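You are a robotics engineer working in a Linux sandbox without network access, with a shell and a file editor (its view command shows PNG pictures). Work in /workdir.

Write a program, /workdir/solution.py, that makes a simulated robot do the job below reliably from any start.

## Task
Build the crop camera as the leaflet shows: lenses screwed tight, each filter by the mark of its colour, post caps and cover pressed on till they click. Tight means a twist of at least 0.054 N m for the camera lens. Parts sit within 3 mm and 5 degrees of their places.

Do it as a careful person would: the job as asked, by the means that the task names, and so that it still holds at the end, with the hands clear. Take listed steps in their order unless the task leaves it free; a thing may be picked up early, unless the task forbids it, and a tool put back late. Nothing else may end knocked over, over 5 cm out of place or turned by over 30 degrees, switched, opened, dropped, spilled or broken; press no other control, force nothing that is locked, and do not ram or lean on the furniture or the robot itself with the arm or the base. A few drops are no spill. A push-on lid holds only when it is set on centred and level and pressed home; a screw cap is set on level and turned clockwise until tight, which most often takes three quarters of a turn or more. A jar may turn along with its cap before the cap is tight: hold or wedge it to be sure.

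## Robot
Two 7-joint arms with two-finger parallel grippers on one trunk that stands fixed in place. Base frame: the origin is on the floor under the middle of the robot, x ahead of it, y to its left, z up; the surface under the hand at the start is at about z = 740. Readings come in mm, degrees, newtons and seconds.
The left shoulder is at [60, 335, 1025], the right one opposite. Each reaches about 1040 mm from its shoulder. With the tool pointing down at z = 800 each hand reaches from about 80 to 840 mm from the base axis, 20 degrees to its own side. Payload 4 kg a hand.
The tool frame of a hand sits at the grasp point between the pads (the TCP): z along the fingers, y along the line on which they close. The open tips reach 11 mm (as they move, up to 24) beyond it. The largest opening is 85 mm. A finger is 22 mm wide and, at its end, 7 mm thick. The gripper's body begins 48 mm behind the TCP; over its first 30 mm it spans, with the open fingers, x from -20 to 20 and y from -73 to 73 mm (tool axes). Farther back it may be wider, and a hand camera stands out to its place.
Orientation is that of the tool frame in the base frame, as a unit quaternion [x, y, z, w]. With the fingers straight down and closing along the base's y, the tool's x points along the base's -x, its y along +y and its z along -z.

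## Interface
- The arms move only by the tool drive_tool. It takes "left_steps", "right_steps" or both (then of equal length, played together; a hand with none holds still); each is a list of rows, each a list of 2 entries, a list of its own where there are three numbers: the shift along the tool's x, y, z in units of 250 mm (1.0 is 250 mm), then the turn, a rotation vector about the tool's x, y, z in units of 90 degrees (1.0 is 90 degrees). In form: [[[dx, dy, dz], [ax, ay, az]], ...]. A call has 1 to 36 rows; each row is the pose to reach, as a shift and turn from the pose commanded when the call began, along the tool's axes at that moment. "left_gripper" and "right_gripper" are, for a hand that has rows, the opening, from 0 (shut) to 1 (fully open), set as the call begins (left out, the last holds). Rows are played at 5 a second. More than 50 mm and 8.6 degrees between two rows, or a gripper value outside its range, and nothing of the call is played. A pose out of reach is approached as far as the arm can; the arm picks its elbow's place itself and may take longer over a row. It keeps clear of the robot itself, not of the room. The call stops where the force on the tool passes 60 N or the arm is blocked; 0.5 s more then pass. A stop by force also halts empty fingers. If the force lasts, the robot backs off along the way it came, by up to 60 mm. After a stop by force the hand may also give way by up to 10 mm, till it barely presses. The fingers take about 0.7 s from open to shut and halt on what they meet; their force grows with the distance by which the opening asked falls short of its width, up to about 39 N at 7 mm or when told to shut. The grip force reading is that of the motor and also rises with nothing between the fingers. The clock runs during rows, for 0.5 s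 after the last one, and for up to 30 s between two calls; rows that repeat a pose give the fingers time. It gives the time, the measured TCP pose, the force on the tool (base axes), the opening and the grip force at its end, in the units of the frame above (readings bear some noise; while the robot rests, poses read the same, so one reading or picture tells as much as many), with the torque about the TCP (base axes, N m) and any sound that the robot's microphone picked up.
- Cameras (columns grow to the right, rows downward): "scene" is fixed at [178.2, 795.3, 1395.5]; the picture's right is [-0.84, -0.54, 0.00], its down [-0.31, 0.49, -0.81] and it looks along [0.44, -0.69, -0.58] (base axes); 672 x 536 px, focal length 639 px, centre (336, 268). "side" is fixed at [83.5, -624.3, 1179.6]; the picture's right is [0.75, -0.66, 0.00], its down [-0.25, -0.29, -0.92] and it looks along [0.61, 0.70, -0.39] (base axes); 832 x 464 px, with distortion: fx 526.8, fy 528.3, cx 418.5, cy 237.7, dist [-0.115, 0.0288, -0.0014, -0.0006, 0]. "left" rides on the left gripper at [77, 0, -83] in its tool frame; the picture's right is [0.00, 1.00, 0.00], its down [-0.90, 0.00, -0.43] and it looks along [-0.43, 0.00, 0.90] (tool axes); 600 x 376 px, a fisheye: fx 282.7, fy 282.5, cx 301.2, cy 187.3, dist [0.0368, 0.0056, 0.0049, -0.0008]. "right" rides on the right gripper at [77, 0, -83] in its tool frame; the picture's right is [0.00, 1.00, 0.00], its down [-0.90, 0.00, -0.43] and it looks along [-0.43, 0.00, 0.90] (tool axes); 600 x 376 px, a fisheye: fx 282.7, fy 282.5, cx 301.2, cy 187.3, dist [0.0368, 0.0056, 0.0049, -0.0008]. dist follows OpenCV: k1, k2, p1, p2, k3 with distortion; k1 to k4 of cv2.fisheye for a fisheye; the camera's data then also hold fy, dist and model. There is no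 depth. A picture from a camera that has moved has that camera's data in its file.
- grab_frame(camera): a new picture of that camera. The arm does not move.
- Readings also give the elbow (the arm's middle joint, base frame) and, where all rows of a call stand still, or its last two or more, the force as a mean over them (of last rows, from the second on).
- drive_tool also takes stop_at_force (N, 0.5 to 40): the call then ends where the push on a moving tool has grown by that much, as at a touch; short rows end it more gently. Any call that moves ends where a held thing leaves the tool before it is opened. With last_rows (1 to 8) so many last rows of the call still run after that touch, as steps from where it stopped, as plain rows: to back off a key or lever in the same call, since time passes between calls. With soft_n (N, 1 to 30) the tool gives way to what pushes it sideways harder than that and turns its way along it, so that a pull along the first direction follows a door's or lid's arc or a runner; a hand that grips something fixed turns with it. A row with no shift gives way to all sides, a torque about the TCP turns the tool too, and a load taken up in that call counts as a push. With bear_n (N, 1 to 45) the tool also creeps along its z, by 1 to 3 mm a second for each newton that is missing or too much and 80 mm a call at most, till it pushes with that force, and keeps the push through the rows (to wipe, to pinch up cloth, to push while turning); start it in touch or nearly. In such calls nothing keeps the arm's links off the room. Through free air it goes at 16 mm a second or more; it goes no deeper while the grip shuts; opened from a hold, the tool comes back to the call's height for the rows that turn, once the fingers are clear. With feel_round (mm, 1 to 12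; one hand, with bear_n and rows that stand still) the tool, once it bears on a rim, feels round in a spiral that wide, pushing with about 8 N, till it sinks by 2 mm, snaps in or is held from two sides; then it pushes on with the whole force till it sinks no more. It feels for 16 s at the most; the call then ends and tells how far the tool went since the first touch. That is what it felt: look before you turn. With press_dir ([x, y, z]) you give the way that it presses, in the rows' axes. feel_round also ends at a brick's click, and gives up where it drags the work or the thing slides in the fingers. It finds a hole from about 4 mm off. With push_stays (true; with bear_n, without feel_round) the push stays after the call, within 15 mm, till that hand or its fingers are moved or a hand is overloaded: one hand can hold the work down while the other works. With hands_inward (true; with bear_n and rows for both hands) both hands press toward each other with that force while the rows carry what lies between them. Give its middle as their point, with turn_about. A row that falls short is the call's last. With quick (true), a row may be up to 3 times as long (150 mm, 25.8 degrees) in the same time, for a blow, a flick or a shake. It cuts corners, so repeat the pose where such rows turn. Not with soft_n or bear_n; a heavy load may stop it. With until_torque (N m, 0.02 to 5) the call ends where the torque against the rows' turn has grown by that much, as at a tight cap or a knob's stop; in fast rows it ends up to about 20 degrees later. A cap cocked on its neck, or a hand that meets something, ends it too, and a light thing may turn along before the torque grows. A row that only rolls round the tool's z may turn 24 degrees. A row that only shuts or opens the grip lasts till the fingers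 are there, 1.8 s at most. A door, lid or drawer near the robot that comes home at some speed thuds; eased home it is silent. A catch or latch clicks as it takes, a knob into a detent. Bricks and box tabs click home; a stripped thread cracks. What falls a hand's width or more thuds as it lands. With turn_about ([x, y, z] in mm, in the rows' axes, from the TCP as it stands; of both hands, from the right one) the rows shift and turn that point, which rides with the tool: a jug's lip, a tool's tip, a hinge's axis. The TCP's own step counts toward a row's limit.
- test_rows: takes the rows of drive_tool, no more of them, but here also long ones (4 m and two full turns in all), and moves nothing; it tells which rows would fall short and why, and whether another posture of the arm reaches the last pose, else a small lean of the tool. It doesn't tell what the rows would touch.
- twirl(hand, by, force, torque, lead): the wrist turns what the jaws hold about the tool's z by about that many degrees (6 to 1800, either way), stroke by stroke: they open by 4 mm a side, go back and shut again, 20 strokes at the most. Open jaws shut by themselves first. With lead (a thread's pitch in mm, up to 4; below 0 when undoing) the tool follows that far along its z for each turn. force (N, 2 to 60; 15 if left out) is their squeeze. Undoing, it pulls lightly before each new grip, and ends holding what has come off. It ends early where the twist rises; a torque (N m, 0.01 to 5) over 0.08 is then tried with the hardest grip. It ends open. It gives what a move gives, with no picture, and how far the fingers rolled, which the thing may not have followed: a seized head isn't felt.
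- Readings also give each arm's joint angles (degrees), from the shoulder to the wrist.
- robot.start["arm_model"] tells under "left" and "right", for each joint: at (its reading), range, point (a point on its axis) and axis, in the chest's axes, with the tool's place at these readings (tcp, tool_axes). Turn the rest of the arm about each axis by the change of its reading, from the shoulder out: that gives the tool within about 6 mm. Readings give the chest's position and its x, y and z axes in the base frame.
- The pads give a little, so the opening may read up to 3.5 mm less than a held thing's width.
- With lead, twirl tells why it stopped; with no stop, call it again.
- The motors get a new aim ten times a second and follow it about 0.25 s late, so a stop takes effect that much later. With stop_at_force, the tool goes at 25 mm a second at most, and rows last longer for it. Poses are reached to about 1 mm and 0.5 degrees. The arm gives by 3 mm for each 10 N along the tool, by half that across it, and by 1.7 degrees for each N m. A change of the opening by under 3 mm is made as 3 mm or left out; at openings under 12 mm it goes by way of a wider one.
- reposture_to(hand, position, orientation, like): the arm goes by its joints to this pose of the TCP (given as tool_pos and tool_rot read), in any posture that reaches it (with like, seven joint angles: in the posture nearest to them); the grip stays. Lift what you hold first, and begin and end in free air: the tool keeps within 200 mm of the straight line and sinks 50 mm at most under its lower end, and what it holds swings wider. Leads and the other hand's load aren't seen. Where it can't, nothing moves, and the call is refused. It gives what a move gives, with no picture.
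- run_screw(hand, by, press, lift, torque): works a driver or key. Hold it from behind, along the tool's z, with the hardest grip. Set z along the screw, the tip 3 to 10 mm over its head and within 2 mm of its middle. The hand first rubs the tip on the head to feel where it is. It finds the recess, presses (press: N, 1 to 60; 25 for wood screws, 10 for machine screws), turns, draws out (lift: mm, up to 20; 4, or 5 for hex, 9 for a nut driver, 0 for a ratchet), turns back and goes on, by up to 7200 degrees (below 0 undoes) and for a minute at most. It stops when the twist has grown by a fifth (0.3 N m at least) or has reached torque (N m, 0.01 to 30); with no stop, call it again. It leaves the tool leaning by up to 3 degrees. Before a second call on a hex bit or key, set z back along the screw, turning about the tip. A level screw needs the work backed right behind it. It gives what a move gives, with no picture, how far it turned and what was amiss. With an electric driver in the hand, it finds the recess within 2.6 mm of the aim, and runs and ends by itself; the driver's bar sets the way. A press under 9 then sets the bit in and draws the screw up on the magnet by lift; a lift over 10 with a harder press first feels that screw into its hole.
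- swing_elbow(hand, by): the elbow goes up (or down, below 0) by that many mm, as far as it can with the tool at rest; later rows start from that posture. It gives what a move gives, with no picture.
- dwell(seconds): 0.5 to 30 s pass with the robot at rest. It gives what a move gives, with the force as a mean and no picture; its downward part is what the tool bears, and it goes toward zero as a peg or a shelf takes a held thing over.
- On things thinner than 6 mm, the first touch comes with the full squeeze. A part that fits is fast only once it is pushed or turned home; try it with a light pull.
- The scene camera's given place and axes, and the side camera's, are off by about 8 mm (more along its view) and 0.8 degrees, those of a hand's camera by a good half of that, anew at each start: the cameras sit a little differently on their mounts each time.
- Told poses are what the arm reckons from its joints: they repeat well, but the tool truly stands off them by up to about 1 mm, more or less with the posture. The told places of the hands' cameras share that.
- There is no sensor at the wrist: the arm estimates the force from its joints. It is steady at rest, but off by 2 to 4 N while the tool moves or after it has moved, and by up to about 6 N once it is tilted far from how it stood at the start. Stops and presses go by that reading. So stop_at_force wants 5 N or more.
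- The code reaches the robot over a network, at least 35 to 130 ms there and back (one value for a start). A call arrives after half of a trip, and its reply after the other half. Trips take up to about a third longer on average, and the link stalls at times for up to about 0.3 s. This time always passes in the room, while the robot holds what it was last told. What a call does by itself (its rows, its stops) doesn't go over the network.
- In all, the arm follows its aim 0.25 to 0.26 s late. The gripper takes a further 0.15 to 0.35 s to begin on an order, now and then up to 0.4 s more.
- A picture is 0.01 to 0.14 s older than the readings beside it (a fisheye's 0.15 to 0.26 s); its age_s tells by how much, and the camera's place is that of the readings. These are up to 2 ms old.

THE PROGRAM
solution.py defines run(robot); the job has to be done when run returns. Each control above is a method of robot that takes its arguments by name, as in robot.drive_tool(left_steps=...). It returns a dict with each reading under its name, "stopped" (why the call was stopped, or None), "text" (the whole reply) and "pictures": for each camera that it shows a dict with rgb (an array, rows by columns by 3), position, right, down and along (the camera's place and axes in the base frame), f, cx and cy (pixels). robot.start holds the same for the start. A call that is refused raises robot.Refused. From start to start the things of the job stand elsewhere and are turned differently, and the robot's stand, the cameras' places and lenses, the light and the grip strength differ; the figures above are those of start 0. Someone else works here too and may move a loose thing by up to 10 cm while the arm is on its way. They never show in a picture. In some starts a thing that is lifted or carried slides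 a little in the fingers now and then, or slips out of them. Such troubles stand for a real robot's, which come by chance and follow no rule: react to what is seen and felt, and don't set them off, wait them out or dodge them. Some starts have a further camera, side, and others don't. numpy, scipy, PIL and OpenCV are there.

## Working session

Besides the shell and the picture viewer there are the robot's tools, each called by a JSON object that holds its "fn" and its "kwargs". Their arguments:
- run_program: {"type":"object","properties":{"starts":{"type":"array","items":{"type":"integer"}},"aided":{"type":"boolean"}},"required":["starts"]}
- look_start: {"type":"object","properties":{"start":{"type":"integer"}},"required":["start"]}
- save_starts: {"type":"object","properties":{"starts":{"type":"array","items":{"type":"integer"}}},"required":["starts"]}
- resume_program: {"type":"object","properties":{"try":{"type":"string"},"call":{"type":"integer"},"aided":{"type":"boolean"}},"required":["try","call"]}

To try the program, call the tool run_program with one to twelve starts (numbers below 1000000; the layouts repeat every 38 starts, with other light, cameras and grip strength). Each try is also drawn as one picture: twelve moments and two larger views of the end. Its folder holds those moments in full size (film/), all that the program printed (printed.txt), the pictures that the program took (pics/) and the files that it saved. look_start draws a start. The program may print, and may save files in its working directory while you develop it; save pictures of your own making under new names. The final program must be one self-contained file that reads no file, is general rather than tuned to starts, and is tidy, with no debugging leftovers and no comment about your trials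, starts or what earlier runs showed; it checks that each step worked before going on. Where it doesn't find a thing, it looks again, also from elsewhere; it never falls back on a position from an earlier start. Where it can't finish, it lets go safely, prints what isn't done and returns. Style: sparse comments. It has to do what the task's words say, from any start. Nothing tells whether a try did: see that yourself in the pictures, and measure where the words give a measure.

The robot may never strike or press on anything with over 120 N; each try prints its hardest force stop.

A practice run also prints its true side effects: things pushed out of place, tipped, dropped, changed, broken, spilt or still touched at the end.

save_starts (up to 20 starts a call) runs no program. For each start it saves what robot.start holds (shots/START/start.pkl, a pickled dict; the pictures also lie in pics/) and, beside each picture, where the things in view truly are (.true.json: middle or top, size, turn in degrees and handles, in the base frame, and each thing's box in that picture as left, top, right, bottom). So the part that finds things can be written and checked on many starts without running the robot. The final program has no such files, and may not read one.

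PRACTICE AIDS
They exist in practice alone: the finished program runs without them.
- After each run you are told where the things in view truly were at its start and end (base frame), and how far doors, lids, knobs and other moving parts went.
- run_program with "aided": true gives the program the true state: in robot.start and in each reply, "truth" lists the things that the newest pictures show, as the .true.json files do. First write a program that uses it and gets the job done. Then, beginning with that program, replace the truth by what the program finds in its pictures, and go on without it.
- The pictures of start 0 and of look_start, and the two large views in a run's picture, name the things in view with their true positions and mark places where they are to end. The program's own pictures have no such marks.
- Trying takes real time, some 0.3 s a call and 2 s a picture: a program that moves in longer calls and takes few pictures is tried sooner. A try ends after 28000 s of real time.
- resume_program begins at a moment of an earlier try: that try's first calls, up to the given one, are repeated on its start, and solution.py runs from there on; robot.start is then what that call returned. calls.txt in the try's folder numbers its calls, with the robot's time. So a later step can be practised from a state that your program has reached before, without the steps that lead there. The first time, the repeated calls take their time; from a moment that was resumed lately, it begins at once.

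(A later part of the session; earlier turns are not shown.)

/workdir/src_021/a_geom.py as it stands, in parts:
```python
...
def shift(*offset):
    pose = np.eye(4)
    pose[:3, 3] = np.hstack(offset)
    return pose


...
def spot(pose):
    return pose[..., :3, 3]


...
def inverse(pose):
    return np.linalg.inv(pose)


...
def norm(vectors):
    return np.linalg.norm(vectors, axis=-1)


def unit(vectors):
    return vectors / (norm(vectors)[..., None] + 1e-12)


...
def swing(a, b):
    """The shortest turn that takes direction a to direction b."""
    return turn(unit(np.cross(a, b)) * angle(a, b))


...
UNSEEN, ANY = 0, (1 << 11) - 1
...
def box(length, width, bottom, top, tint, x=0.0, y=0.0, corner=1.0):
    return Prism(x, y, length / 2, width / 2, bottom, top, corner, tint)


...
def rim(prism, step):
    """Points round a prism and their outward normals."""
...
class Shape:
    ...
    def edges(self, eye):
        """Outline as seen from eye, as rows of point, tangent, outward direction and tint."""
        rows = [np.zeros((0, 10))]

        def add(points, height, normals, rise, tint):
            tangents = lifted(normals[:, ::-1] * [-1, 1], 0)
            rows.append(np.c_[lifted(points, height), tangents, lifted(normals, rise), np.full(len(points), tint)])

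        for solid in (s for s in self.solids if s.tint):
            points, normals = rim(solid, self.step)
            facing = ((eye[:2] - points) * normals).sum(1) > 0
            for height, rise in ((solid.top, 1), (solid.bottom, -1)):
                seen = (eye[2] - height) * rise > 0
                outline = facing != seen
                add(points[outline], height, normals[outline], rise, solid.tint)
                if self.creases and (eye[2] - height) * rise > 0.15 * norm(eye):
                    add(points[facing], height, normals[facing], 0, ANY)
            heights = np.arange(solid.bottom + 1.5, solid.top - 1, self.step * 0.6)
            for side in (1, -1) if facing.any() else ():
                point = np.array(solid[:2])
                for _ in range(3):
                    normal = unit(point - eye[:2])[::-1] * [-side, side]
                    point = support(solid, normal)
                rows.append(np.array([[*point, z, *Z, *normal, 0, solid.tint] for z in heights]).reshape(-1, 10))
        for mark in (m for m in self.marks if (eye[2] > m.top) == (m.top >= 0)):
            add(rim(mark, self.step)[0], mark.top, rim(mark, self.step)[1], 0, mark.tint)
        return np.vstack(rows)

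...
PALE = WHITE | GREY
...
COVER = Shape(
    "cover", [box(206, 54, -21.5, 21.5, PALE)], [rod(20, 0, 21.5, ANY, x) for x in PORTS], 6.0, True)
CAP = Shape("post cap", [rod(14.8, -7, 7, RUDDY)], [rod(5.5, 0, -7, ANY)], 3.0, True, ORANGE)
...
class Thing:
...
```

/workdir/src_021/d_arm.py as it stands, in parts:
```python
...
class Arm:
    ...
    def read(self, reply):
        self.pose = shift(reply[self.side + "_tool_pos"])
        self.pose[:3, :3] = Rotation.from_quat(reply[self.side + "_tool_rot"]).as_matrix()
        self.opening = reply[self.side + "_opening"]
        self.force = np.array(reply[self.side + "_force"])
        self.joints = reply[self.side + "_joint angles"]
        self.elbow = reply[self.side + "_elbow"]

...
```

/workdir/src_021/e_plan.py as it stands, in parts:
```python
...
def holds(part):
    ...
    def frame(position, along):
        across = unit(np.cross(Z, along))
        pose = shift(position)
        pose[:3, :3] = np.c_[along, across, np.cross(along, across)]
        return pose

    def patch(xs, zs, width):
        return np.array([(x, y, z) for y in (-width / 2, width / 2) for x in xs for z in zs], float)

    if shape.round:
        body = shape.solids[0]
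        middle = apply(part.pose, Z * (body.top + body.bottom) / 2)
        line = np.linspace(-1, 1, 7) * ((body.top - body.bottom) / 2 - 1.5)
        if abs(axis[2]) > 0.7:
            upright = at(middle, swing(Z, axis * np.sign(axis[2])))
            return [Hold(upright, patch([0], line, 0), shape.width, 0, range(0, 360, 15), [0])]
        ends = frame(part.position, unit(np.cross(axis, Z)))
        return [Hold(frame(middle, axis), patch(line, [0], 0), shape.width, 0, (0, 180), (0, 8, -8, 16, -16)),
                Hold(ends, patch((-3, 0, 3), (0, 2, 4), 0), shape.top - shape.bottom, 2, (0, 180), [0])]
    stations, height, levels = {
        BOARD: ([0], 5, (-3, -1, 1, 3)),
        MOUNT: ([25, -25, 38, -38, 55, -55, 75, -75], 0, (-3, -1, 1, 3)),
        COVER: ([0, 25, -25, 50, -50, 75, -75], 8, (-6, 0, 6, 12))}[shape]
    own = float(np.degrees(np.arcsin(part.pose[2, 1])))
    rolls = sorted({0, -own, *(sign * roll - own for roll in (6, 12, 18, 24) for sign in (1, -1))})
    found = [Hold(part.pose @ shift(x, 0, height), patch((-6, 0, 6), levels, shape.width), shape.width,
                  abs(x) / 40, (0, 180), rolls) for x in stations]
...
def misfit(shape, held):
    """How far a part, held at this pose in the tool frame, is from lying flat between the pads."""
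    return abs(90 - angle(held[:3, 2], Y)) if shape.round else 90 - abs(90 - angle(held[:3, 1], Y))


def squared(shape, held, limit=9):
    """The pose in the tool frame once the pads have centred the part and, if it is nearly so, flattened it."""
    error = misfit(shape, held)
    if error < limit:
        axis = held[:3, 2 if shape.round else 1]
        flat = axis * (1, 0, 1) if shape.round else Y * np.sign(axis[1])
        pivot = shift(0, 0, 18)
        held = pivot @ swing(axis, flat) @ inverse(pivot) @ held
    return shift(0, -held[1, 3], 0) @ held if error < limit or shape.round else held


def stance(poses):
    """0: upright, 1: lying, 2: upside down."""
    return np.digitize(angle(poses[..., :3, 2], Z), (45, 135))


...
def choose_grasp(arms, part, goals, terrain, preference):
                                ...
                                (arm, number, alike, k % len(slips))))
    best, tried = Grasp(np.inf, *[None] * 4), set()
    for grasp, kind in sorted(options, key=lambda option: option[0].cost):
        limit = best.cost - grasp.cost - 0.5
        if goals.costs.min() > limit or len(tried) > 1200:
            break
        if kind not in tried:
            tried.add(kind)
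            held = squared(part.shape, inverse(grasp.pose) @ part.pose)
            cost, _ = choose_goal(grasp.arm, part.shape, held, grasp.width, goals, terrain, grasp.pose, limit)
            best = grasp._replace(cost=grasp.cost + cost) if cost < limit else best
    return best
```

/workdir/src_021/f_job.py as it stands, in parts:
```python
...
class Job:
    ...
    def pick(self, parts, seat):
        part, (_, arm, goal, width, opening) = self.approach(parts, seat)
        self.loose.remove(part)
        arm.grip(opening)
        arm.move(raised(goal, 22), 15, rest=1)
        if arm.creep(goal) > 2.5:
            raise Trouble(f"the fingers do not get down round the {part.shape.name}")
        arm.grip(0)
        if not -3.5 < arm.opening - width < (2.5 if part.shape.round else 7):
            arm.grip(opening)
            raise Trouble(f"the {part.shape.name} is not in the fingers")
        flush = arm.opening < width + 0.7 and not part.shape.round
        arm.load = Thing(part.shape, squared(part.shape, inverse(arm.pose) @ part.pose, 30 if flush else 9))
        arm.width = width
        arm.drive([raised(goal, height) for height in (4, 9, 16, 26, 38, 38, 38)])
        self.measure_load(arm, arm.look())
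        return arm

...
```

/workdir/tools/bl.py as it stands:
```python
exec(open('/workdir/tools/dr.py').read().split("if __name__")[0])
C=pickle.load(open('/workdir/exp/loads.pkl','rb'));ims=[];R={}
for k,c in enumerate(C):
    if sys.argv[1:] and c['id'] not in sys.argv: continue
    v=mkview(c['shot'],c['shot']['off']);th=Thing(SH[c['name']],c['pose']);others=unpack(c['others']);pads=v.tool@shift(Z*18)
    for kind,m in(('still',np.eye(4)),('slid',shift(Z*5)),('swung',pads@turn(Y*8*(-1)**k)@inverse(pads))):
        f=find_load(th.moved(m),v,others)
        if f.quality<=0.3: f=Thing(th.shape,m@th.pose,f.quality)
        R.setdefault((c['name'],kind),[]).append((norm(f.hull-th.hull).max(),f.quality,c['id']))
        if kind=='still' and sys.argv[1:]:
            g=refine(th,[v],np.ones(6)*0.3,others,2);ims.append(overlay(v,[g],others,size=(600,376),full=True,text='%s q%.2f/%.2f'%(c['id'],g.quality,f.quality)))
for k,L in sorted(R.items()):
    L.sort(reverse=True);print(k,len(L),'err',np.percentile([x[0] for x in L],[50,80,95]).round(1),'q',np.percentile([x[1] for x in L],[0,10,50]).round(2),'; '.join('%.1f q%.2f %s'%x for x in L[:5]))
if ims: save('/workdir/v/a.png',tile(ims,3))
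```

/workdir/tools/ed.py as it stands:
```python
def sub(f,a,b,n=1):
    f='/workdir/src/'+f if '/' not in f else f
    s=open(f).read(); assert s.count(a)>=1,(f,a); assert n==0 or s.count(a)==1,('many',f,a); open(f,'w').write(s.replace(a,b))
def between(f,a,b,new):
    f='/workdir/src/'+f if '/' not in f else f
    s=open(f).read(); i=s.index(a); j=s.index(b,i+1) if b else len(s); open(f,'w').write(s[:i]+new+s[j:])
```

```bash
cd /workdir; export OMP_NUM_THREADS=1 OPENBLAS_NUM_THREADS=1; cat tools/lg.sh; grep -n "cover" runs/021_start32/log.txt | cut -c1-170 | tail -32; tail -42 runs/021_start32/log.txt | cut -c1-200
```

```text
#!/bin/bash
# lg.sh run from to : compact log between call numbers
awk -v a=$2 -v b=$3 '/^#/{n=substr($1,2)+0} n>=a && n<=b' /workdir/runs/$1/log.txt | grep -v "^      <" | grep -v "^    stock" | sed -e 's/ q  *$//' -e 's/ q  \[/ [/' -e 's/<jig q0.00 [^|]*|/</' -e 's/stopped in row/stop/' -e 's/ (\(left\|right\) hand)//' | cut -c1-${4:-190}
18:      <cover q0.87 824.0,-108.6,761.7 t0 y109 | ERR 0.0,0.4,-0.3 t0 y-71>
71:#50 112s l recover/grip 1 [709.5,3.6,836.0 yaw -90 tilt 8 roll 0] F 1,0,0 op 12.8   
72:#51 113s l recover/move 4 [709.6,3.2,876.7 yaw -90 tilt 8 roll 0] F -1,-0,0 op 12.8   
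78:      <cover q0.87 824.0,-108.6,761.7 t0 y109 | ERR -1.0,0.4,-0.3 t0 y-72>
102:    update <cover q0.83 824.3,-109.3,762.3 t0 y108 | ERR -0.7,-0.3,0.3 t0 y-72> S21
543:#372 700s r recover/grip 1 [765.9,-306.6,767.0 yaw 67 tilt 0 roll 0] F 0,0,-0 op 33.9   
544:#373 701s r recover/move 4 [766.0,-307.0,806.8 yaw 67 tilt 0 roll -0] F 0,-1,0 op 33.9   
553:    update <cover q0.78 826.9,-107.9,761.7 t0 y107 | ERR 0.9,1.1,-0.3 t0 y-73> S81
561:      <cover q0.78 826.9,-107.9,761.7 t0 y107 | ERR 0.9,1.1,-0.3 t0 y-73>
818:    update <cover q0.84 826.6,-109.0,761.7 t0 y107 | ERR 0.6,-0.0,-0.3 t0 y-73> S120
822:    update <cover q0.83 826.7,-109.2,761.9 t0 y107 | ERR 0.7,-0.2,-0.1 t0 y-73> S121
829:    load <cover q0.47 826.1,-107.1,797.6 t3 y107 | ERR 0.1,1.9,-1.4 t0 y-73> change 2.91,0.12,0.12 S122
832:    load <cover q0.49 709.9,1.6,844.8 t1 y90 | ERR -0.1,2.6,-2.2 t3 y-90> change 1.43,0.01,-0.40 S123
836:    load <cover q0.68 710.0,0.7,827.6 t1 y90 | ERR -0.0,3.7,-3.4 t4 y-89> change 2.03,0.02,-0.11 S124
851:    check <cover q0.58 710.2,4.0,782.4 t2 y-90 | ERR -0.8,8.0,2.4 t1 y-90> 0.13,3.21,1.95 0.34 S125
868:    TROUBLE the cover does not click 
869:#592 1109s l recover/grip 1 [709.6,1.3,851.6 yaw -111 tilt 2 roll 2] F -0,0,1 op 6.1   
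885:    TROUBLE the cover does not click 
886:#608 1133s l recover/grip 1 [709.3,0.4,850.8 yaw -111 tilt 2 roll 2] F -1,-0,0 op 6.1   
903:#624 1156s l recover/grip 1 [711.2,0.4,826.1 yaw -111 tilt 3 roll 3] F 0,1,4 op 5.6   
904:#625 1158s l recover/move 4 [709.2,0.8,864.2 yaw -111 tilt 3 roll 3] F -1,0,0 op 6.1   
906:END sim 1162 real 1981 cpu 85 elbow 1036 ['#49 TROUBLE the board slipped out', '#71 DETOUR board', '#305 DETOUR lens', '#371 TROUBLE the lens is not in the fingers', 
#589 1104s l press/move 4 [709.6,1.5,824.8 yaw -111 tilt 3 roll 3] F -16,10,46 op 0.0   
#590 1105s l press/move 4 [709.6,1.4,824.8 yaw -111 tilt 3 roll 3] F -18,11,51 op 0.0   
#591 1108s l press/move 9 [709.8,1.7,851.4 yaw -111 tilt 2 roll 2] F -0,0,1 op 0.0   
    TROUBLE the cover does not click 
#592 1109s l recover/grip 1 [709.6,1.3,851.6 yaw -111 tilt 2 roll 2] F -0,0,1 op 6.1   
#593 1110s l press/travel 3 [708.8,0.3,845.7 yaw -111 tilt 2 roll 2] F -0,-0,1 op 0.0 q 34,75,62,18,-59,94,-88 e1127  
#594 1114s l press/creep 13 [708.8,1.2,825.5 yaw -111 tilt 2 roll 2] F -2,-0,1 op 0.0   ['stopped in row 13 (left hand): force']
#595 1115s l press/move 4 [709.0,1.1,825.3 yaw -111 tilt 2 roll 2] F -3,0,5 op 0.0   
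#596 1116s l press/move 4 [709.0,1.1,825.2 yaw -111 tilt 2 roll 2] F -4,1,9 op 0.0   
#597 1118s l press/move 4 [708.9,1.1,825.2 yaw -111 tilt 2 roll 2] F -5,2,13 op 0.0   
#598 1119s l press/move 4 [708.9,1.1,825.1 yaw -111 tilt 2 roll 2] F -7,2,17 op 0.0   
#599 1120s l press/move 4 [708.9,1.0,825.0 yaw -111 tilt 2 roll 2] F -8,3,21 op 0.0   
#600 1122s l press/move 4 [709.0,1.3,825.0 yaw -111 tilt 2 roll 2] F -10,4,26 op 0.0   
#601 1123s l press/move 4 [709.0,1.2,825.0 yaw -111 tilt 2 roll 2] F -11,4,30 op 0.0   
#602 1124s l press/move 4 [709.0,1.2,825.0 yaw -111 tilt 2 roll 2] F -13,5,34 op 0.0   
#603 1126s l press/move 4 [709.0,1.2,824.9 yaw -111 tilt 2 roll 2] F -14,6,38 op 0.0   
#604 1127s l press/move 4 [709.0,1.2,824.9 yaw -111 tilt 2 roll 2] F -16,8,43 op 0.0   
#605 1128s l press/move 4 [708.9,1.1,824.8 yaw -111 tilt 3 roll 3] F -18,8,47 op 0.0   
#606 1130s l press/move 4 [708.9,1.1,824.8 yaw -111 tilt 3 roll 3] F -19,9,50 op 0.0   
#607 1132s l press/move 9 [709.3,0.5,851.3 yaw -111 tilt 2 roll 2] F -1,-0,0 op 0.0   
    TROUBLE the cover does not click 
#608 1133s l recover/grip 1 [709.3,0.4,850.8 yaw -111 tilt 2 roll 2] F -1,-0,0 op 6.1   
#609 1134s l press/travel 3 [709.1,1.4,845.3 yaw -111 tilt 2 roll 2] F -1,0,0 op 0.0 q 33,75,59,16,-57,94,-89 e1126  
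#610 1138s l press/creep 13 [709.3,1.0,825.7 yaw -111 tilt 2 roll 2] F -2,1,2 op 0.0   ['stopped in row 13 (left hand): force']
#611 1139s l press/move 4 [709.3,1.0,825.6 yaw -111 tilt 2 roll 2] F -3,1,6 op 0.0   
#612 1140s l press/move 4 [709.3,1.0,825.5 yaw -111 tilt 2 roll 2] F -4,2,10 op 0.0   
#613 1142s l press/move 4 [709.3,1.0,825.5 yaw -111 tilt 2 roll 2] F -6,3,13 op 0.0   
#614 1143s l press/move 4 [709.2,1.0,825.4 yaw -111 tilt 3 roll 2] F -8,4,18 op 0.0   
#615 1144s l press/move 4 [709.2,1.0,825.3 yaw -111 tilt 3 roll 3] F -9,4,22 op 0.0   
#616 1146s l press/move 4 [709.2,1.0,825.3 yaw -111 tilt 3 roll 3] F -10,5,26 op 0.0   
#617 1147s l press/move 4 [709.2,1.0,825.2 yaw -111 tilt 3 roll 3] F -12,6,30 op 0.0   
#618 1148s l press/move 4 [709.0,0.8,825.0 yaw -111 tilt 3 roll 3] F -14,7,35 op 0.0   
#619 1150s l press/move 4 [709.0,0.7,825.0 yaw -111 tilt 3 roll 3] F -16,7,38 op 0.0   
#620 1151s l press/move 4 [709.0,0.7,825.0 yaw -111 tilt 3 roll 3] F -17,8,42 op 0.0   
#621 1153s l press/move 4 [709.0,0.7,824.9 yaw -111 tilt 3 roll 3] F -19,9,47 op 0.0   
#622 1154s l press/move 4 [709.0,0.6,824.9 yaw -111 tilt 3 roll 3] F -20,10,51 op 0.0   
#623 1155s l press/move 4 [710.3,1.1,825.7 yaw -111 tilt 3 roll 3] F -3,1,5 op 0.0   ['stopped in row 4 (left hand): the force on the tool passed its limit at 60 N (the readings are from after the sto
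    TROUBLE left arm: stopped in row 4 (left hand): the force on the tool passed its limit at 60 N (the readings are from after the stop); the commanded pose is now the measured one 
#624 1156s l recover/grip 1 [711.2,0.4,826.1 yaw -111 tilt 3 roll 3] F 0,1,4 op 5.6   
#625 1158s l recover/move 4 [709.2,0.8,864.2 yaw -111 tilt 3 roll 3] F -1,0,0 op 6.1   
#626 1162s l park/travel 17 [380.0,449.3,998.2 yaw -64 tilt 0 roll 0] F -1,1,0 op 6.1 q 44,27,93,109,-28,74,-59 e1395  
END sim 1162 real 1981 cpu 85 elbow 1036 ['#49 TROUBLE the board slipped out', '#71 DETOUR board', '#305 DETOUR lens', '#371 TROUBLE the lens is not in the fingers', '#410 DETOUR lens', '#591 TROUBLE 
```

```bash
cd /workdir; export OMP_NUM_THREADS=1 OPENBLAS_NUM_THREADS=1; sed -n 815,853p runs/021_start32/log.txt | cut -c1-190; python3 tools/dr.py 021_start32 2 600 122:full 123:full 124:load 125:check
```

```text
    plan 5 7.18 left [809.5,-52.5,779.3 yaw -73 tilt 40 roll 0] 
#553 1042s r park/travel 16 [379.4,-450.0,999.0 yaw 40 tilt 0 roll -0] F 1,0,-0 op 85.1 q 15,8,41,109,-6,65,-112 e1441  
#554 1047s l look_at/travel 19 [735.7,-98.3,858.2 yaw -84 tilt 20 roll 20] F -0,1,0 op 85.1 q 45,78,78,17,-63,82,-125 e1109  
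    update <cover q0.84 826.6,-109.0,761.7 t0 y107 | ERR 0.6,-0.0,-0.3 t0 y-73> S120
    evidence 0.84 
    plan 0 6.73 left [809.3,-53.6,779.2 yaw -73 tilt 40 roll 0] 
#556 1051s l approach/travel 9 [809.3,-54.1,812.0 yaw -73 tilt 40 roll 0] F -1,-0,1 op 85.1 q 25,80,53,27,-92,71,-102 e1091  
    update <cover q0.83 826.7,-109.2,761.9 t0 y107 | ERR 0.7,-0.2,-0.1 t0 y-73> S121
    evidence 0.82 
#558 1053s l pick/grip 1 [809.4,-54.0,812.3 yaw -73 tilt 40 roll 0] F -1,-0,1 op 72.3   
#559 1054s l pick/move 2 [809.5,-54.0,802.4 yaw -73 tilt 40 roll 0] F -1,-1,-0 op 72.3   
#560 1056s l pick/creep 8 [809.4,-53.6,779.0 yaw -73 tilt 40 roll 0] F -1,-0,1 op 72.3   
#561 1058s l pick/grip 1 [809.6,-53.7,780.3 yaw -73 tilt 40 roll 0] F -1,-0,1 op 54.1   
#562 1060s l bring/pick 7 [809.4,-53.8,818.1 yaw -73 tilt 40 roll 0] F -2,-1,-0 op 54.1   
    load <cover q0.47 826.1,-107.1,797.6 t3 y107 | ERR 0.1,1.9,-1.4 t0 y-73> change 2.91,0.12,0.12 S122
    goal 1.78 [709.6,56.7,798.5 yaw -89 tilt 42 roll -0] 
#564 1062s l line_up/travel 6 [709.6,57.0,863.3 yaw -90 tilt 43 roll -0] F 0,-1,1 op 54.1 q 24,68,52,56,-90,91,-67 e1177  
    load <cover q0.49 709.9,1.6,844.8 t1 y90 | ERR -0.1,2.6,-2.2 t3 y-90> change 1.43,0.01,-0.40 S123
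    work 0.36 189 <jig q0.00 709.5,-0.5,767.0 t0 y-90 | ERR -0.5,-0.5,0.0 t0 y-90> 
    work 0.35 160 <jig q0.00 709.6,-0.7,767.0 t0 y-90 | ERR -0.4,-0.7,0.0 t0 y-90> 
#566 1063s l line_up/move 4 [709.2,54.9,846.6 yaw -89 tilt 43 roll -0] F -0,-1,0 op 54.1   
    load <cover q0.68 710.0,0.7,827.6 t1 y90 | ERR -0.0,3.7,-3.4 t4 y-89> change 2.03,0.02,-0.11 S124
    work 0.39 156 <jig q0.00 710.1,-1.5,767.0 t0 y-90 | ERR 0.1,-1.5,0.0 t0 y-90> 
    work 0.36 130 <jig q0.00 710.2,-1.5,767.0 t0 y-90 | ERR 0.2,-1.5,0.0 t0 y-90> 
#568 1065s l line_up/move 3 [709.6,53.0,844.3 yaw -89 tilt 45 roll -1] F -1,-1,0 op 54.1   
#569 1068s l set_in/creep 26 [709.7,53.6,820.3 yaw -89 tilt 45 roll -1] F -2,0,1 op 54.1   ['stopped in row 15 (left hand): force']
    down 22.19 
#570 1071s l set_in/creep 14 [709.7,49.7,812.5 yaw -89 tilt 44 roll -0] F -1,-0,-0 op 54.1   ['stopped in row 10 (left hand): force']
    down 14.39 
#571 1077s l set_in/feel 3 [710.3,53.6,797.6 yaw -90 tilt 47 roll 0] F -0,-1,2 op 54.1   ['the left tool went since the first touch: [-0.2, 4.2, -13.8]', 'stopped in row 3 (left hand): it sa
    felt 0.74,0.48,-0.51 
#572 1078s l let_go/grip 1 [710.3,53.7,797.5 yaw -90 tilt 47 roll 0] F -0,-0,1 op 68.5   
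#573 1080s l bring/let_go 5 [710.6,55.2,843.1 yaw -90 tilt 47 roll 0] F -1,-3,0 op 68.5   
#574 1082s l check_seat/move 5 [710.4,55.4,842.0 yaw -90 tilt 47 roll 0] F -1,-3,1 op 85.1   
    work 0.37 206 <jig q0.00 710.0,0.8,767.0 t0 y-90 | ERR 0.0,1.8,0.0 t0 y-90> 
    work 0.37 184 <jig q0.00 710.1,0.8,767.0 t0 y-90 | ERR 0.1,1.8,0.0 t0 y-90> 
    check <cover q0.58 710.2,4.0,782.4 t2 y-90 | ERR -0.8,8.0,2.4 t1 y-90> 0.13,3.21,1.95 0.34 S125
#576 1085s l press/travel 9 [708.1,2.6,847.3 yaw -111 tilt 4 roll 3] F -1,0,0 op 0.0 q 37,74,64,26,-63,91,-82 e1139  
#577 1086s l travel/move 3 [708.8,1.4,846.2 yaw -110 tilt 2 roll 2] F -1,1,0 op 0.0   
```

View /workdir/v/a.png

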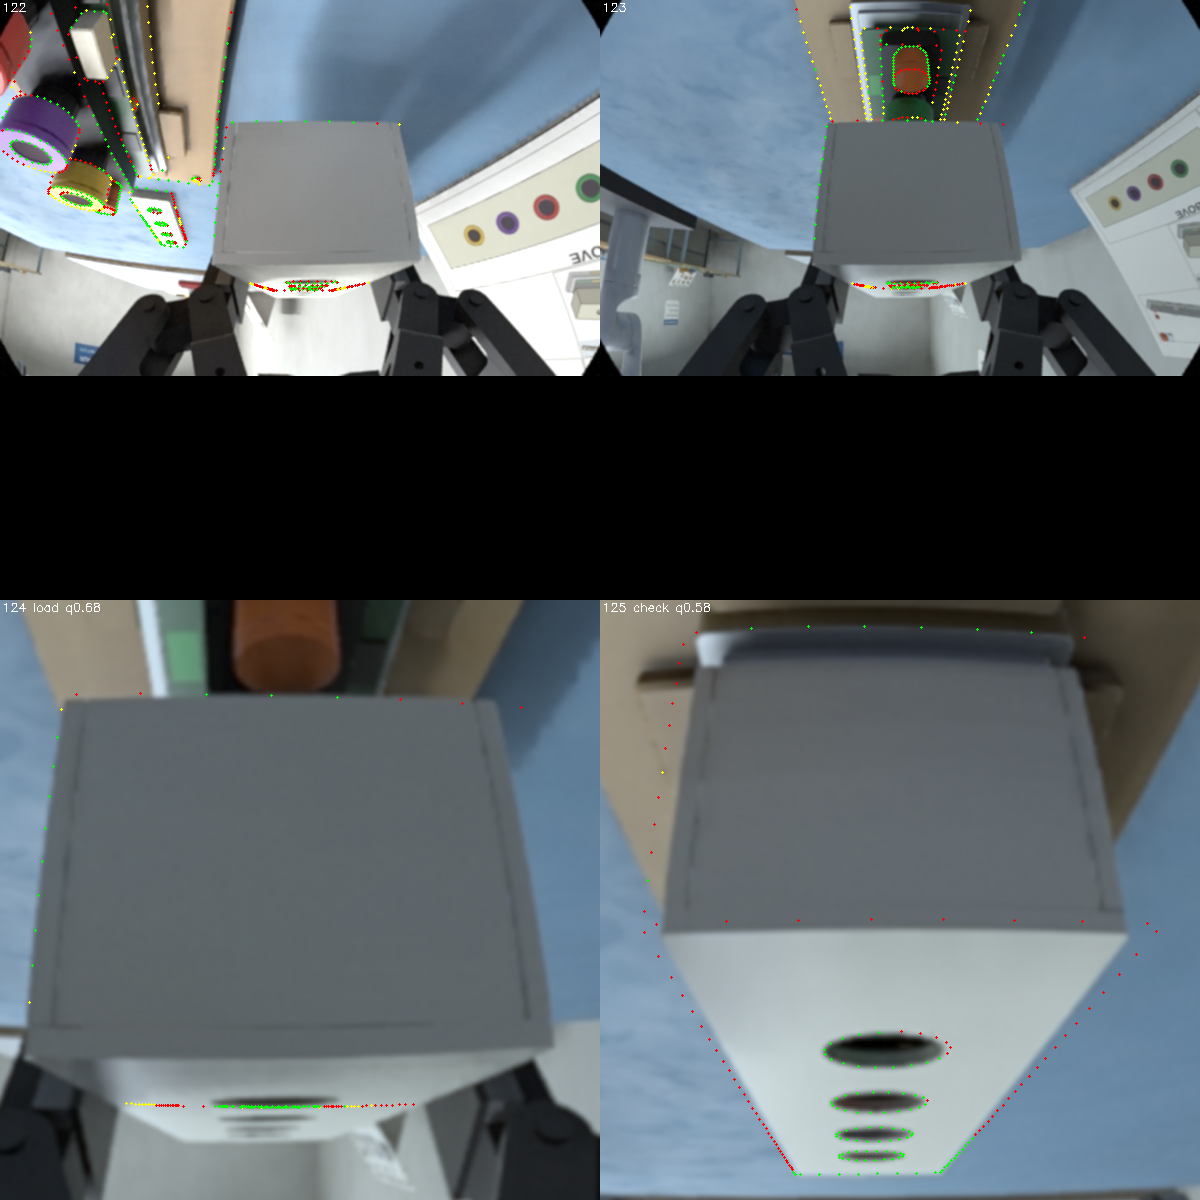

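```bash
cd /workdir; for r in 020_start10 021_start35 021_start31 021_start24; do echo == $r; grep -n -A14 "pick/grip.* op 5[3-9]" runs/$r/log.txt | tail -15 | grep -v work | cut -c1-150; done
```

```text
== 020_start10
744:#492 926s r pick/grip 1 [802.5,-211.3,779.7 yaw -83 tilt 6 roll 6] F -0,-1,1 op 55.9   
745-#493 928s r attempt/pick 7 [798.1,-212.1,816.8 yaw -83 tilt 6 roll 6] F 1,-0,-2 op 55.9   
746-    load <cover q0.54 800.7,-211.5,799.1 t6 y97 | ERR 1.7,0.5,0.1 t0 y-83> change 0.76,0.67,-0.18 S105
747-    goal 0.13 [659.8,-1.3,798.3 yaw -90 tilt 0 roll 0] 
748-#495 930s r line_up/travel 9 [659.6,-0.9,862.5 yaw -90 tilt 1 roll 0] F -0,-0,-1 op 55.9 q 18,67,-43,36,39,85,48 e1194  
749-    load <cover q0.55 660.5,-0.5,842.9 t1 y91 | ERR 1.5,0.5,-2.1 t6 y-89> change 0.07,0.12,1.81 S106
752-#497 932s r line_up/move 4 [659.7,-1.4,848.2 yaw -90 tilt 0 roll 0] F 0,-0,-0 op 55.9   
753-    load <cover q0.55 660.6,-1.2,828.4 t0 y90 | ERR 1.6,-0.2,-1.6 t6 y-90> change -0.03,0.02,0.15 S107
756-#499 934s r line_up/move 3 [659.5,-1.5,846.5 yaw -90 tilt 0 roll 0] F 0,-0,-0 op 55.9   
757-#500 939s r set_in/creep 26 [659.9,-1.1,806.5 yaw -90 tilt 1 roll 1] F 0,0,1 op 55.9   ['stopped in row 24 (right hand): force']
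758-    down 6.20 
== 021_start35
673:#471 899s r pick/grip 1 [814.4,-263.0,778.8 yaw -77 tilt 16 roll 6] F 1,-1,-2 op 56.6   
674-#472 901s r bring/pick 7 [809.8,-263.8,816.9 yaw -77 tilt 16 roll 6] F 0,-0,-4 op 56.6   
675-    load <cover q0.53 812.6,-266.2,800.1 t6 y104 | ERR 0.6,0.8,0.1 t0 y-76> change -0.42,0.26,-0.12 S99
676-    goal 2.27 [709.6,-3.7,797.4 yaw 90 tilt 15 roll 0] 
677-#474 906s r line_up/travel 20 [732.1,-63.6,866.6 yaw 135 tilt 9 roll -8] F 2,0,-1 op 56.6 q 20,65,5,30,-12,80,-61 e1202  
678-#475 908s r line_up/travel 8 [708.6,-3.7,861.2 yaw 90 tilt 16 roll -0] F 1,0,-2 op 56.6 q 22,65,8,34,-22,77,-105 e1204  
679-    load <cover q0.55 708.4,-0.6,844.3 t0 y-90 | ERR -1.6,0.4,0.3 t7 y90> change -0.01,0.04,0.01 S100
682-#477 910s r line_up/move 4 [709.8,-3.5,844.9 yaw 90 tilt 15 roll 0] F 2,0,-0 op 56.6   
683-    load <cover q0.55 709.4,-0.6,828.0 t0 y-90 | ERR -1.6,0.4,0.0 t6 y90> change 0.07,0.00,-0.06 S101
686-#479 911s r line_up/move 3 [709.8,-3.3,843.0 yaw 90 tilt 15 roll 0] F 1,1,1 op 56.6   
687-#480 916s r set_in/creep 26 [710.0,-3.0,816.2 yaw 90 tilt 15 roll 0] F 2,1,-2 op 55.8   ['stopped in row 18 (right hand): force']
== 021_start31
686:#479 947s r pick/grip 1 [860.5,-377.1,777.9 yaw -114 tilt 35 roll 6] F -0,1,2 op 56.4   
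687-#480 949s r bring/pick 7 [856.7,-375.6,815.2 yaw -114 tilt 35 roll 6] F -1,1,0 op 56.4   
688-    load <cover q0.63 894.0,-303.9,799.9 t6 y65 | ERR 2.0,-0.9,0.9 t0 y-115> change 0.45,0.66,-0.67 S101
689-    goal 1.17 [658.3,-129.6,795.3 yaw -91 tilt 35 roll -0] 
690-#482 952s r line_up/travel 10 [659.5,-129.0,860.0 yaw -91 tilt 35 roll -0] F -0,2,0 op 56.4 q -22,65,-57,69,18,56,72 e1206  
691-    load <cover q0.62 661.2,-48.0,844.8 t0 y90 | ERR 2.2,-0.0,0.8 t6 y-90> change 0.01,-0.05,0.14 S102
694-#484 954s r line_up/move 4 [658.9,-129.9,843.6 yaw -91 tilt 35 roll 0] F -0,0,2 op 56.4   
695-    load <cover q0.62 660.8,-49.3,828.3 t0 y90 | ERR 1.8,-0.3,1.3 t6 y-90> change -0.05,0.06,-0.35 S103
698-#486 955s r line_up/move 3 [659.8,-130.5,841.4 yaw -91 tilt 35 roll 0] F 0,1,0 op 56.4   
699-#487 961s r set_in/creep 26 [659.4,-130.6,800.2 yaw -91 tilt 35 roll 1] F 0,0,2 op 54.4   ['stopped in row 24 (right hand): force']
700-    down 4.90 
== 021_start24
654:#464 849s r pick/grip 1 [795.9,-192.4,780.0 yaw 89 tilt 16 roll -6] F 1,-0,1 op 55.6   
655-#465 851s r bring/pick 7 [792.0,-192.1,817.4 yaw 89 tilt 16 roll -6] F 0,1,-2 op 55.6   
656-    load <cover q0.65 793.7,-189.2,799.9 t6 y89 | ERR -0.3,0.8,0.9 t2 y-91> change -0.74,0.19,-0.26 S95
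657-    goal 0.29 [660.4,-3.1,798.1 yaw 90 tilt 15 roll -0] 
658-#467 854s r line_up/travel 8 [660.2,-3.4,862.4 yaw 90 tilt 15 roll -0] F 1,1,-2 op 55.6 q 23,56,3,52,-18,67,-106 e1259  
659-    load <cover q0.63 660.0,-0.4,844.8 t0 y90 | ERR 0.0,0.6,0.8 t4 y-90> change -0.02,0.04,0.01 S96
662-#469 855s r line_up/move 4 [660.6,-3.5,846.4 yaw 90 tilt 15 roll -0] F 0,-0,-2 op 55.6   
663-    load <cover q0.66 660.4,-0.6,828.9 t0 y90 | ERR 0.4,0.4,0.9 t4 y-90> change 0.11,0.04,-0.09 S97
666-#471 857s r line_up/move 3 [660.7,-3.4,844.5 yaw 90 tilt 15 roll -1] F 0,-0,-2 op 55.6   
667-#472 862s r set_in/creep 26 [660.5,-2.9,796.5 yaw 90 tilt 15 roll -1] F -2,-1,2 op 54.0   
668-    down -1.55 
```

```bash
cd /workdir; for f in runs/019* runs/020* runs/021*; do awk -v r=${f#runs/0} '/pick\/grip/{g=$0; sub(/.*\[/,"[",g); sub(/F [-0-9,]* /,"",g)} /^    load <(lens mount|board|cover)/ && g!=""{l=$0; sub(/^ *load /,"",l); sub(/ change.*/,"",l); print r, g, l; g=""}' $f/log.txt; done | grep -v "roll -*[012]\] .* t[012] y[-0-9]* | ERR [^ ]* t[012] " | sed -e 's/\[[^ ]* //' -e 's/_start/s/' | sort -k11,11 | cut -c1-130
```

```text
20s1 yaw -85 tilt 8 roll 6] op 26.0    <lens mount q0.65 664.0,-48.6,817.8 t6 y96 | ERR 1.0,0.4,-0.2 t8 y-84>
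20s1 yaw 5 tilt 4 roll -3] op 26.0    <lens mount q0.63 459.7,4.8,782.1 t3 y5 | ERR 0.7,0.8,-0.9 t0 y-175>
20s11 yaw -54 tilt 6 roll 4] op 26.0    <lens mount q0.74 785.5,241.2,789.1 t6 y127 | ERR 0.5,-0.8,-0.9 t5 y-53>
20s14 yaw -32 tilt 8 roll 8] op 26.0    <lens mount q0.68 789.7,238.0,793.0 t9 y149 | ERR 0.7,-0.0,0.0 t9 y-31>
20s2 yaw 96 tilt 5 roll -5] op 26.4    <lens mount q0.71 613.5,264.0,794.6 t5 y97 | ERR -0.5,1.0,-0.4 t0 y-84>
20s5 yaw 135 tilt 6 roll 5] op 26.0    <lens mount q0.78 697.3,323.6,795.3 t6 y134 | ERR 0.3,-0.4,0.3 t6 y135>
20s8 yaw 116 tilt 5 roll 2] op 26.0    <lens mount q0.77 644.9,328.5,794.4 t4 y116 | ERR -0.1,0.5,0.4 t4 y116>
21s23 yaw 55 tilt 8 roll -5] op 26.0    <lens mount q0.78 653.4,466.5,794.5 t8 y55 | ERR 0.4,0.5,0.5 t8 y-125>
21s25 yaw 178 tilt 12 roll 12] op 27.8    <lens mount q0.76 729.1,377.0,789.3 t40 y178 | ERR 0.1,0.0,0.3 t40 y-2>
21s30 yaw -85 tilt 7 roll 1] op 26.0    <lens mount q0.68 666.3,413.9,794.9 t8 y95 | ERR 0.3,-0.1,-0.1 t7 y95>
21s32 yaw 156 tilt 17 roll 17] op 26.4    <lens mount q0.71 742.6,254.3,789.3 t17 y157 | ERR -0.4,-0.7,-0.7 t21 y-23>
21s35 yaw 103 tilt 22 roll -22] op 26.1    <lens mount q0.78 605.7,61.6,784.7 t22 y103 | ERR -0.3,0.6,0.7 t20 y103>
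21s36 yaw -157 tilt 3 roll -3] op 25.9    <lens mount q0.76 676.1,433.8,787.3 t4 y23 | ERR 0.1,-0.2,0.3 t3 y-157>
21s37 yaw 54 tilt 14 roll -7] op 26.8    <lens mount q0.73 813.2,217.8,789.7 t8 y53 | ERR 0.2,-0.2,0.7 t5 y-127>
20s16 yaw -109 tilt 12 roll -2] op 43.5    <board q0.43 553.0,487.1,794.7 t4 y72 | ERR 0.0,-0.9,-0.3 t4 y72>
21s32 yaw -73 tilt 40 roll 0] op 54.1    <cover q0.47 826.1,-107.1,797.6 t3 y107 | ERR 0.1,1.9,-1.4 t0 y-73>
21s30 yaw 93 tilt 4 roll -1] op 44.0    <board q0.50 574.0,288.3,794.2 t4 y93 | ERR -0.0,0.3,0.2 t4 y93>
20s1 yaw -140 tilt 4 roll -3] op 43.2    <board q0.52 567.0,234.4,790.0 t4 y40 | ERR 0.0,0.4,-0.0 t5 y40>
21s35 yaw -77 tilt 16 roll 6] op 56.6    <cover q0.53 812.6,-266.2,800.1 t6 y104 | ERR 0.6,0.8,0.1 t0 y-76>
20s10 yaw -83 tilt 6 roll 6] op 55.9    <cover q0.54 800.7,-211.5,799.1 t6 y97 | ERR 1.7,0.5,0.1 t0 y-83>
20s14 yaw 87 tilt 14 roll -12] op 58.4    <cover q0.55 834.0,-325.3,801.1 t4 y86 | ERR 2.0,-1.3,2.1 t0 y86>
21s36 yaw 178 tilt 18 roll -18] op 44.5    <board q0.56 560.9,288.9,791.6 t18 y179 | ERR -0.1,-0.1,0.6 t23 y179>
21s23 yaw 76 tilt 4 roll -2] op 43.9    <board q0.58 532.1,341.6,794.3 t4 y76 | ERR 0.1,0.6,0.3 t4 y76>
20s18 yaw 65 tilt 4 roll 0] op 43.6    <board q0.60 634.9,389.8,795.1 t4 y-115 | ERR -1.1,-0.2,0.1 t4 y-115>
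21s31 yaw -114 tilt 35 roll 6] op 56.4    <cover q0.63 894.0,-303.9,799.9 t6 y65 | ERR 2.0,-0.9,0.9 t0 y-115>
20s20 yaw 81 tilt 3 roll -1] op 43.2    <board q0.65 557.6,255.3,793.5 t3 y-99 | ERR -1.4,0.3,0.5 t3 y-99>
21s24 yaw 78 tilt 21 roll -21] op 43.7    <board q0.65 550.2,234.3,788.7 t21 y-102 | ERR -0.8,0.3,-0.3 t20 y-102>
21s24 yaw 89 tilt 16 roll -6] op 55.6    <cover q0.65 793.7,-189.2,799.9 t6 y89 | ERR -0.3,0.8,0.9 t2 y-91>
20s10 yaw 151 tilt 11 roll -10] op 43.5    <board q0.69 561.4,183.0,790.9 t11 y151 | ERR -0.6,-0.0,-0.1 t10 y151>
20s11 yaw 88 tilt 14 roll -12] op 58.0    <cover q0.70 832.7,-409.4,798.5 t1 y88 | ERR -0.3,-0.4,0.5 t0 y-92>
21s30 yaw -80 tilt 12 roll 12] op 58.0    <cover q0.72 809.5,-195.3,799.3 t0 y100 | ERR 0.5,0.7,1.3 t0 y-80>
20s33 yaw -57 tilt 12 roll 2] op 43.1    <board q0.73 740.9,350.5,795.0 t4 y123 | ERR -0.1,0.5,-0.0 t5 y123>
21s28 yaw -48 tilt 6 roll -5] op 44.0    <board q0.74 510.9,314.1,790.6 t6 y-47 | ERR -0.1,0.1,-0.4 t5 y-47>
21s35 yaw 163 tilt 10 roll -2] op 43.7    <board q0.75 601.0,303.7,786.7 t3 y-17 | ERR -0.0,0.7,0.7 t2 y-16>
21s34 yaw -65 tilt 5 roll -3] op 43.7    <board q0.77 517.9,378.4,790.4 t5 y115 | ERR 0.9,-0.6,0.4 t4 y116>
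```

```bash
cd /workdir; export OMP_NUM_THREADS=1 OPENBLAS_NUM_THREADS=1; python3 tools/bl.py > /tmp/bl_before.txt; cat > /tmp/e.py <<'EOF'
exec(open('tools/ed.py').read())
sub('a_geom.py','''                if self.creases and (eye[2] - height) * rise > 0.15 * norm(eye):
                    add(points[facing], height, normals[facing], 0, ANY)
''','''                crease = facing & self.creases & ((eye[2] - height) * rise > 0.15 * norm(eye[:2] - points))
                add(points[crease], height, normals[crease], 0, ANY)
''')
sub('a_geom.py','''        for mark in (m for m in self.marks if (eye[2] > m.top) == (m.top >= 0)):
            add(rim(mark, self.step)[0], mark.top, rim(mark, self.step)[1], 0, mark.tint)
''','''        for mark in self.marks:
            if (eye[2] - mark.top) * np.copysign(1, mark.top) > 0.22 * norm(eye[:2] - mark[:2]):
                add(rim(mark, self.step)[0], mark.top, rim(mark, self.step)[1], 0, mark.tint)
''')
sub('a_geom.py','''"cover", [box(206, 54, -21.5, 21.5, PALE)], [rod''','''"cover", [box(206, 54, -21.5, 21.5, PALE, corner=0.2)], [rod''')
sub('e_plan.py','''        ends = frame(part.position, unit(np.cross(axis, Z)))''','''        ends = frame(part.position + Z * 2.4, unit(np.cross(axis, Z)))''')
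sub('e_plan.py','patch((-3, 0, 3), (0, 2, 4), 0)','patch((-3, 0, 3), (-1, 1, 2.5), 0)')
between('e_plan.py','def squared','def stance','''def settled(shape, held, flush=False):
    """A part's pose in the tool frame once the pads have centred it and, if they can, turned it flat."""
    error, pads = misfit(shape, held), shift(0, 0, 18)
    if error < (9 if shape.round else 30 if flush else 2):
        axis = held[:3, 2 if shape.round else 1]
        held = pads @ swing(axis, axis * (1, 0, 1) if shape.round else Y * np.sign(axis[1])) @ inverse(pads) @ held
    across = Y if shape.round else held[:3, 1]
    return shift(Y * ((spot(pads) - spot(held)) @ across) / across[1]) @ held if shape.round or error < 30 else held


''')
sub('e_plan.py','held = squared(','held = settled(')
sub('f_job.py','''        flush = arm.opening < width + 0.7 and not part.shape.round
        arm.load = Thing(part.shape, squared(part.shape, inverse(arm.pose) @ part.pose, 30 if flush else 9))
''','''        arm.load = Thing(part.shape, settled(part.shape, inverse(arm.pose) @ part.pose, arm.opening < width + 0.3))
''')
EOF
python3 /tmp/e.py; python3 tools/build.py; cat /tmp/bl_before.txt; python3 tools/bl.py; python3 tools/bs.py lens; python3 tools/bs.py cap; python3 tools/bs.py filter
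```

```text
2019 lines
('board', 'slid') 73 err [1.4 1.7 2.2] q [0.48 0.57 0.67] 4.7 q0.50 20s33:S15; 3.9 q0.48 21s34:S16; 3.0 q0.76 21s25:S18; 2.4 q0.64 20s16:S16; 2.1 q0.72 21s31:S15
('board', 'still') 73 err [1.1 1.6 1.9] q [0.51 0.58 0.68] 2.7 q0.77 21s25:S18; 2.3 q0.65 20s16:S16; 2.2 q0.71 21s31:S15; 1.9 q0.56 21s32:S22; 1.8 q0.72 21s31:S16
('board', 'swung') 73 err [1.3 1.7 2.5] q [0.46 0.56 0.67] 4.5 q0.50 20s33:S15; 3.9 q0.46 21s25:S19; 2.7 q0.77 21s25:S18; 2.7 q0.61 20s14:S15; 2.3 q0.65 20s16:S16
('cover', 'slid') 64 err [2.  2.5 4.2] q [0.45 0.62 0.71] 8.9 q0.65 21s32:S122; 7.7 q0.45 21s37:S133; 7.3 q0.52 19s12:S217; 4.4 q0.75 20s14:S221; 3.2 q0.62 19s19:S216
('cover', 'still') 64 err [1.7 2.1 2.4] q [0.49 0.64 0.72] 6.6 q0.49 21s32:S122; 5.8 q0.52 20s14:S221; 2.7 q0.55 20s16:S102; 2.5 q0.70 19s26:S183; 2.4 q0.69 20s2:S135
('cover', 'swung') 64 err [1.8 2.2 5.6] q [0.35 0.6  0.71] 41.9 q0.50 19s12:S217; 21.1 q0.35 21s37:S131; 14.2 q0.69 21s32:S122; 5.9 q0.55 20s14:S221; 3.8 q0.48 21s37:S133
('lens mount', 'slid') 62 err [1.7 2.2 4.1] q [0.16 0.51 0.64] 5.2 q0.47 20s16:S21; 5.0 q0.16 20s1:S25; 4.2 q0.49 21s25:S32; 4.2 q0.77 20s1:S27; 3.8 q0.78 20s1:S26
('lens mount', 'still') 62 err [1.2 1.5 1.9] q [0.2  0.5  0.65] 3.5 q0.31 20s1:S26; 2.4 q0.69 19s9:S20; 2.2 q0.49 20s16:S22; 1.9 q0.49 20s16:S23; 1.9 q0.71 20s11:S27
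('lens mount', 'swung') 62 err [1.5 2.4 7.7] q [0.11 0.49 0.64] 21.1 q0.11 20s1:S25; 21.1 q0.16 20s1:S26; 7.9 q0.49 20s1:S50; 7.7 q0.49 20s33:S22; 6.2 q0.45 20s16:S21
('board', 'slid') 73 err [1.4 1.7 2.2] q [0.48 0.57 0.67] 4.7 q0.50 20s33:S15; 3.9 q0.48 21s34:S16; 3.0 q0.76 21s25:S18; 2.4 q0.64 20s16:S16; 2.1 q0.72 21s31:S15
('board', 'still') 73 err [1.1 1.6 1.9] q [0.51 0.58 0.68] 2.7 q0.77 21s25:S18; 2.3 q0.65 20s16:S16; 2.2 q0.71 21s31:S15; 1.9 q0.56 21s32:S22; 1.8 q0.72 21s31:S16
('board', 'swung') 73 err [1.3 1.7 2.5] q [0.46 0.56 0.67] 4.5 q0.50 20s33:S15; 3.9 q0.46 21s25:S19; 2.7 q0.77 21s25:S18; 2.7 q0.61 20s14:S15; 2.3 q0.65 20s16:S16
('cover', 'slid') 64 err [1.9 2.3 3.1] q [0.47 0.62 0.71] 7.9 q0.47 20s14:S221; 3.2 q0.62 19s19:S216; 3.2 q0.51 20s16:S102; 3.1 q0.61 20s16:S104; 2.9 q0.66 21s23:S91
('cover', 'still') 64 err [1.7 2.1 2.3] q [0.51 0.64 0.71] 5.9 q0.52 20s14:S221; 2.6 q0.55 20s16:S102; 2.4 q0.71 19s26:S183; 2.4 q0.69 20s2:S135; 2.3 q0.66 19s13:S204
('cover', 'swung') 64 err [1.7 2.1 2.6] q [0.46 0.61 0.71] 25.1 q0.46 19s12:S217; 4.3 q0.75 20s14:S221; 3.2 q0.61 19s26:S183; 2.6 q0.54 20s16:S102; 2.4 q0.69 20s2:S135
('lens mount', 'slid') 62 err [1.7 2.2 4.1] q [0.16 0.51 0.64] 5.2 q0.47 20s16:S21; 5.0 q0.16 20s1:S25; 4.2 q0.49 21s25:S32; 4.2 q0.77 20s1:S27; 3.8 q0.78 20s1:S26
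('lens mount', 'still') 62 err [1.2 1.5 1.9] q [0.2  0.5  0.65] 3.5 q0.31 20s1:S26; 2.4 q0.69 19s9:S20; 2.2 q0.49 20s16:S22; 1.9 q0.49 20s16:S23; 1.9 q0.71 20s11:S27
('lens mount', 'swung') 62 err [1.5 2.4 7.7] q [0.11 0.49 0.64] 21.1 q0.11 20s1:S25; 21.1 q0.16 20s1:S26; 7.9 q0.49 20s1:S50; 7.7 q0.49 20s33:S22; 6.2 q0.45 20s16:S21
lens 613 cases, bad 6 156s
up 210 q pct [0.48 0.54 0.6  0.7  0.82] <.25: 0
lying 384 q pct [0.   0.4  0.5  0.61 0.73] <.25: 1
down 13 q pct [0.48 0.49 0.5  0.6  0.71] <.25: 0
19s12:48 q0.12 t90/0 e5 n2 z785; 19s7:20 q0.29 t90/0 e3 n1 z751; 19s7:23 q0.12 t90/0 e4 n2 z751; 19s7:41 q0.33 t90/73 e7 n2 z785; 20s14:11 q0.28 t105/90 e5 n1 z749; 20s14:13 q0.37 t90/0 e6 n2 z754
cap 281 cases, bad 4 51s
up 202 q pct [0.56 0.67 0.75 0.82 0.84] <.25: 0
lying 61 q pct [0.44 0.47 0.63 0.74 0.81] <.25: 0
down 14 q pct [0.77 0.78 0.79 0.83 0.86] <.25: 0
19s12:1 q0.00 t0/0 e6 n2 z747; 19s12:4 q0.29 t90/105 e9 n1 z756; 19s12:6 q0.44 t90/105 e9 n1 z756; 20s1:22 q0.35 t90/90 e10 n2 z747
filter 459 cases, bad 4 83s
up 358 q pct [0.02 0.51 0.59 0.74 0.84] <.25: 2
lying 65 q pct [0.49 0.53 0.6  0.75 0.8 ] <.25: 0
down 32 q pct [0.56 0.6  0.7  0.76 0.84] <.25: 0
18s21:26 q0.27 t90/0 e9 n2 z746; 19s19:13 q0.16 t90/0 e6 n2 z746; 21s25:26 q0.22 t180/0 e1 n1 z746; 21s37:26 q0.25 t180/0 e1 n1 z746
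```

```bash
cd /workdir; export OMP_NUM_THREADS=1 OPENBLAS_NUM_THREADS=1; cat tools/bv.py; python3 tools/bv.py filter 21s25:26 21s37:26 18s21:26 19s19:13
```

```text
# bv.py kind cols size id... : overlays of benchmark results
exec(open('/workdir/tools/bs.py').read().split("if __name__ == ")[0].split("if __name__=='__main__':\n    kind")[0])
R={r['id']:r for r in pickle.load(open(f'/workdir/exp/bs_{sys.argv[1]}.pkl','rb'))}
ids=sys.argv[4:]
if ids[0] in('lying','up','down'):
    st=('up','lying','down').index(ids[0]);L=[r['id'] for r in R.values() if np.digitize(r['tt'],(45,135))==st and abs(r['tilt']-r['tt'])<25];ids=L[::max(1,len(L)//int(ids[1]))][:int(ids[1])]
ims=[]
for i in ids:
    r=R[i];k,c,views=[x for x in cases(r['f'],sys.argv[1]) if x[0]==r['k']][0]
    for v in views: ims.append(overlay(v,[Thing(SH[c['name']],r['pose'])],unpack(c['others']),int(sys.argv[3]),text='%s q%.2f t%.0f/%d'%(i,r['q'],r['tilt'],r['tt']),gamma=0.7))
save('/workdir/v/a.png',tile(ims,int(sys.argv[2])))Traceback (most recent call last):
  File "/workdir/tools/bv.py", line 10, in <module>
    for v in views: ims.append(overlay(v,[Thing(SH[c['name']],r['pose'])],unpack(c['others']),int(sys.argv[3]),text='%s q%.2f t%.0f/%d'%(i,r['q'],r['tilt'],r['tt']),gamma=0.7))
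                                                                                              ~~~^^^^^^^^^^^^^
ValueError: invalid literal for int() with base 10: '21s37:26'
```

```bash
cd /workdir; export OMP_NUM_THREADS=1 OPENBLAS_NUM_THREADS=1; python3 tools/bv.py filter 3 330 21s25:26 21s37:26 18s21:26 19s19:13
```

```text
(no output)
```

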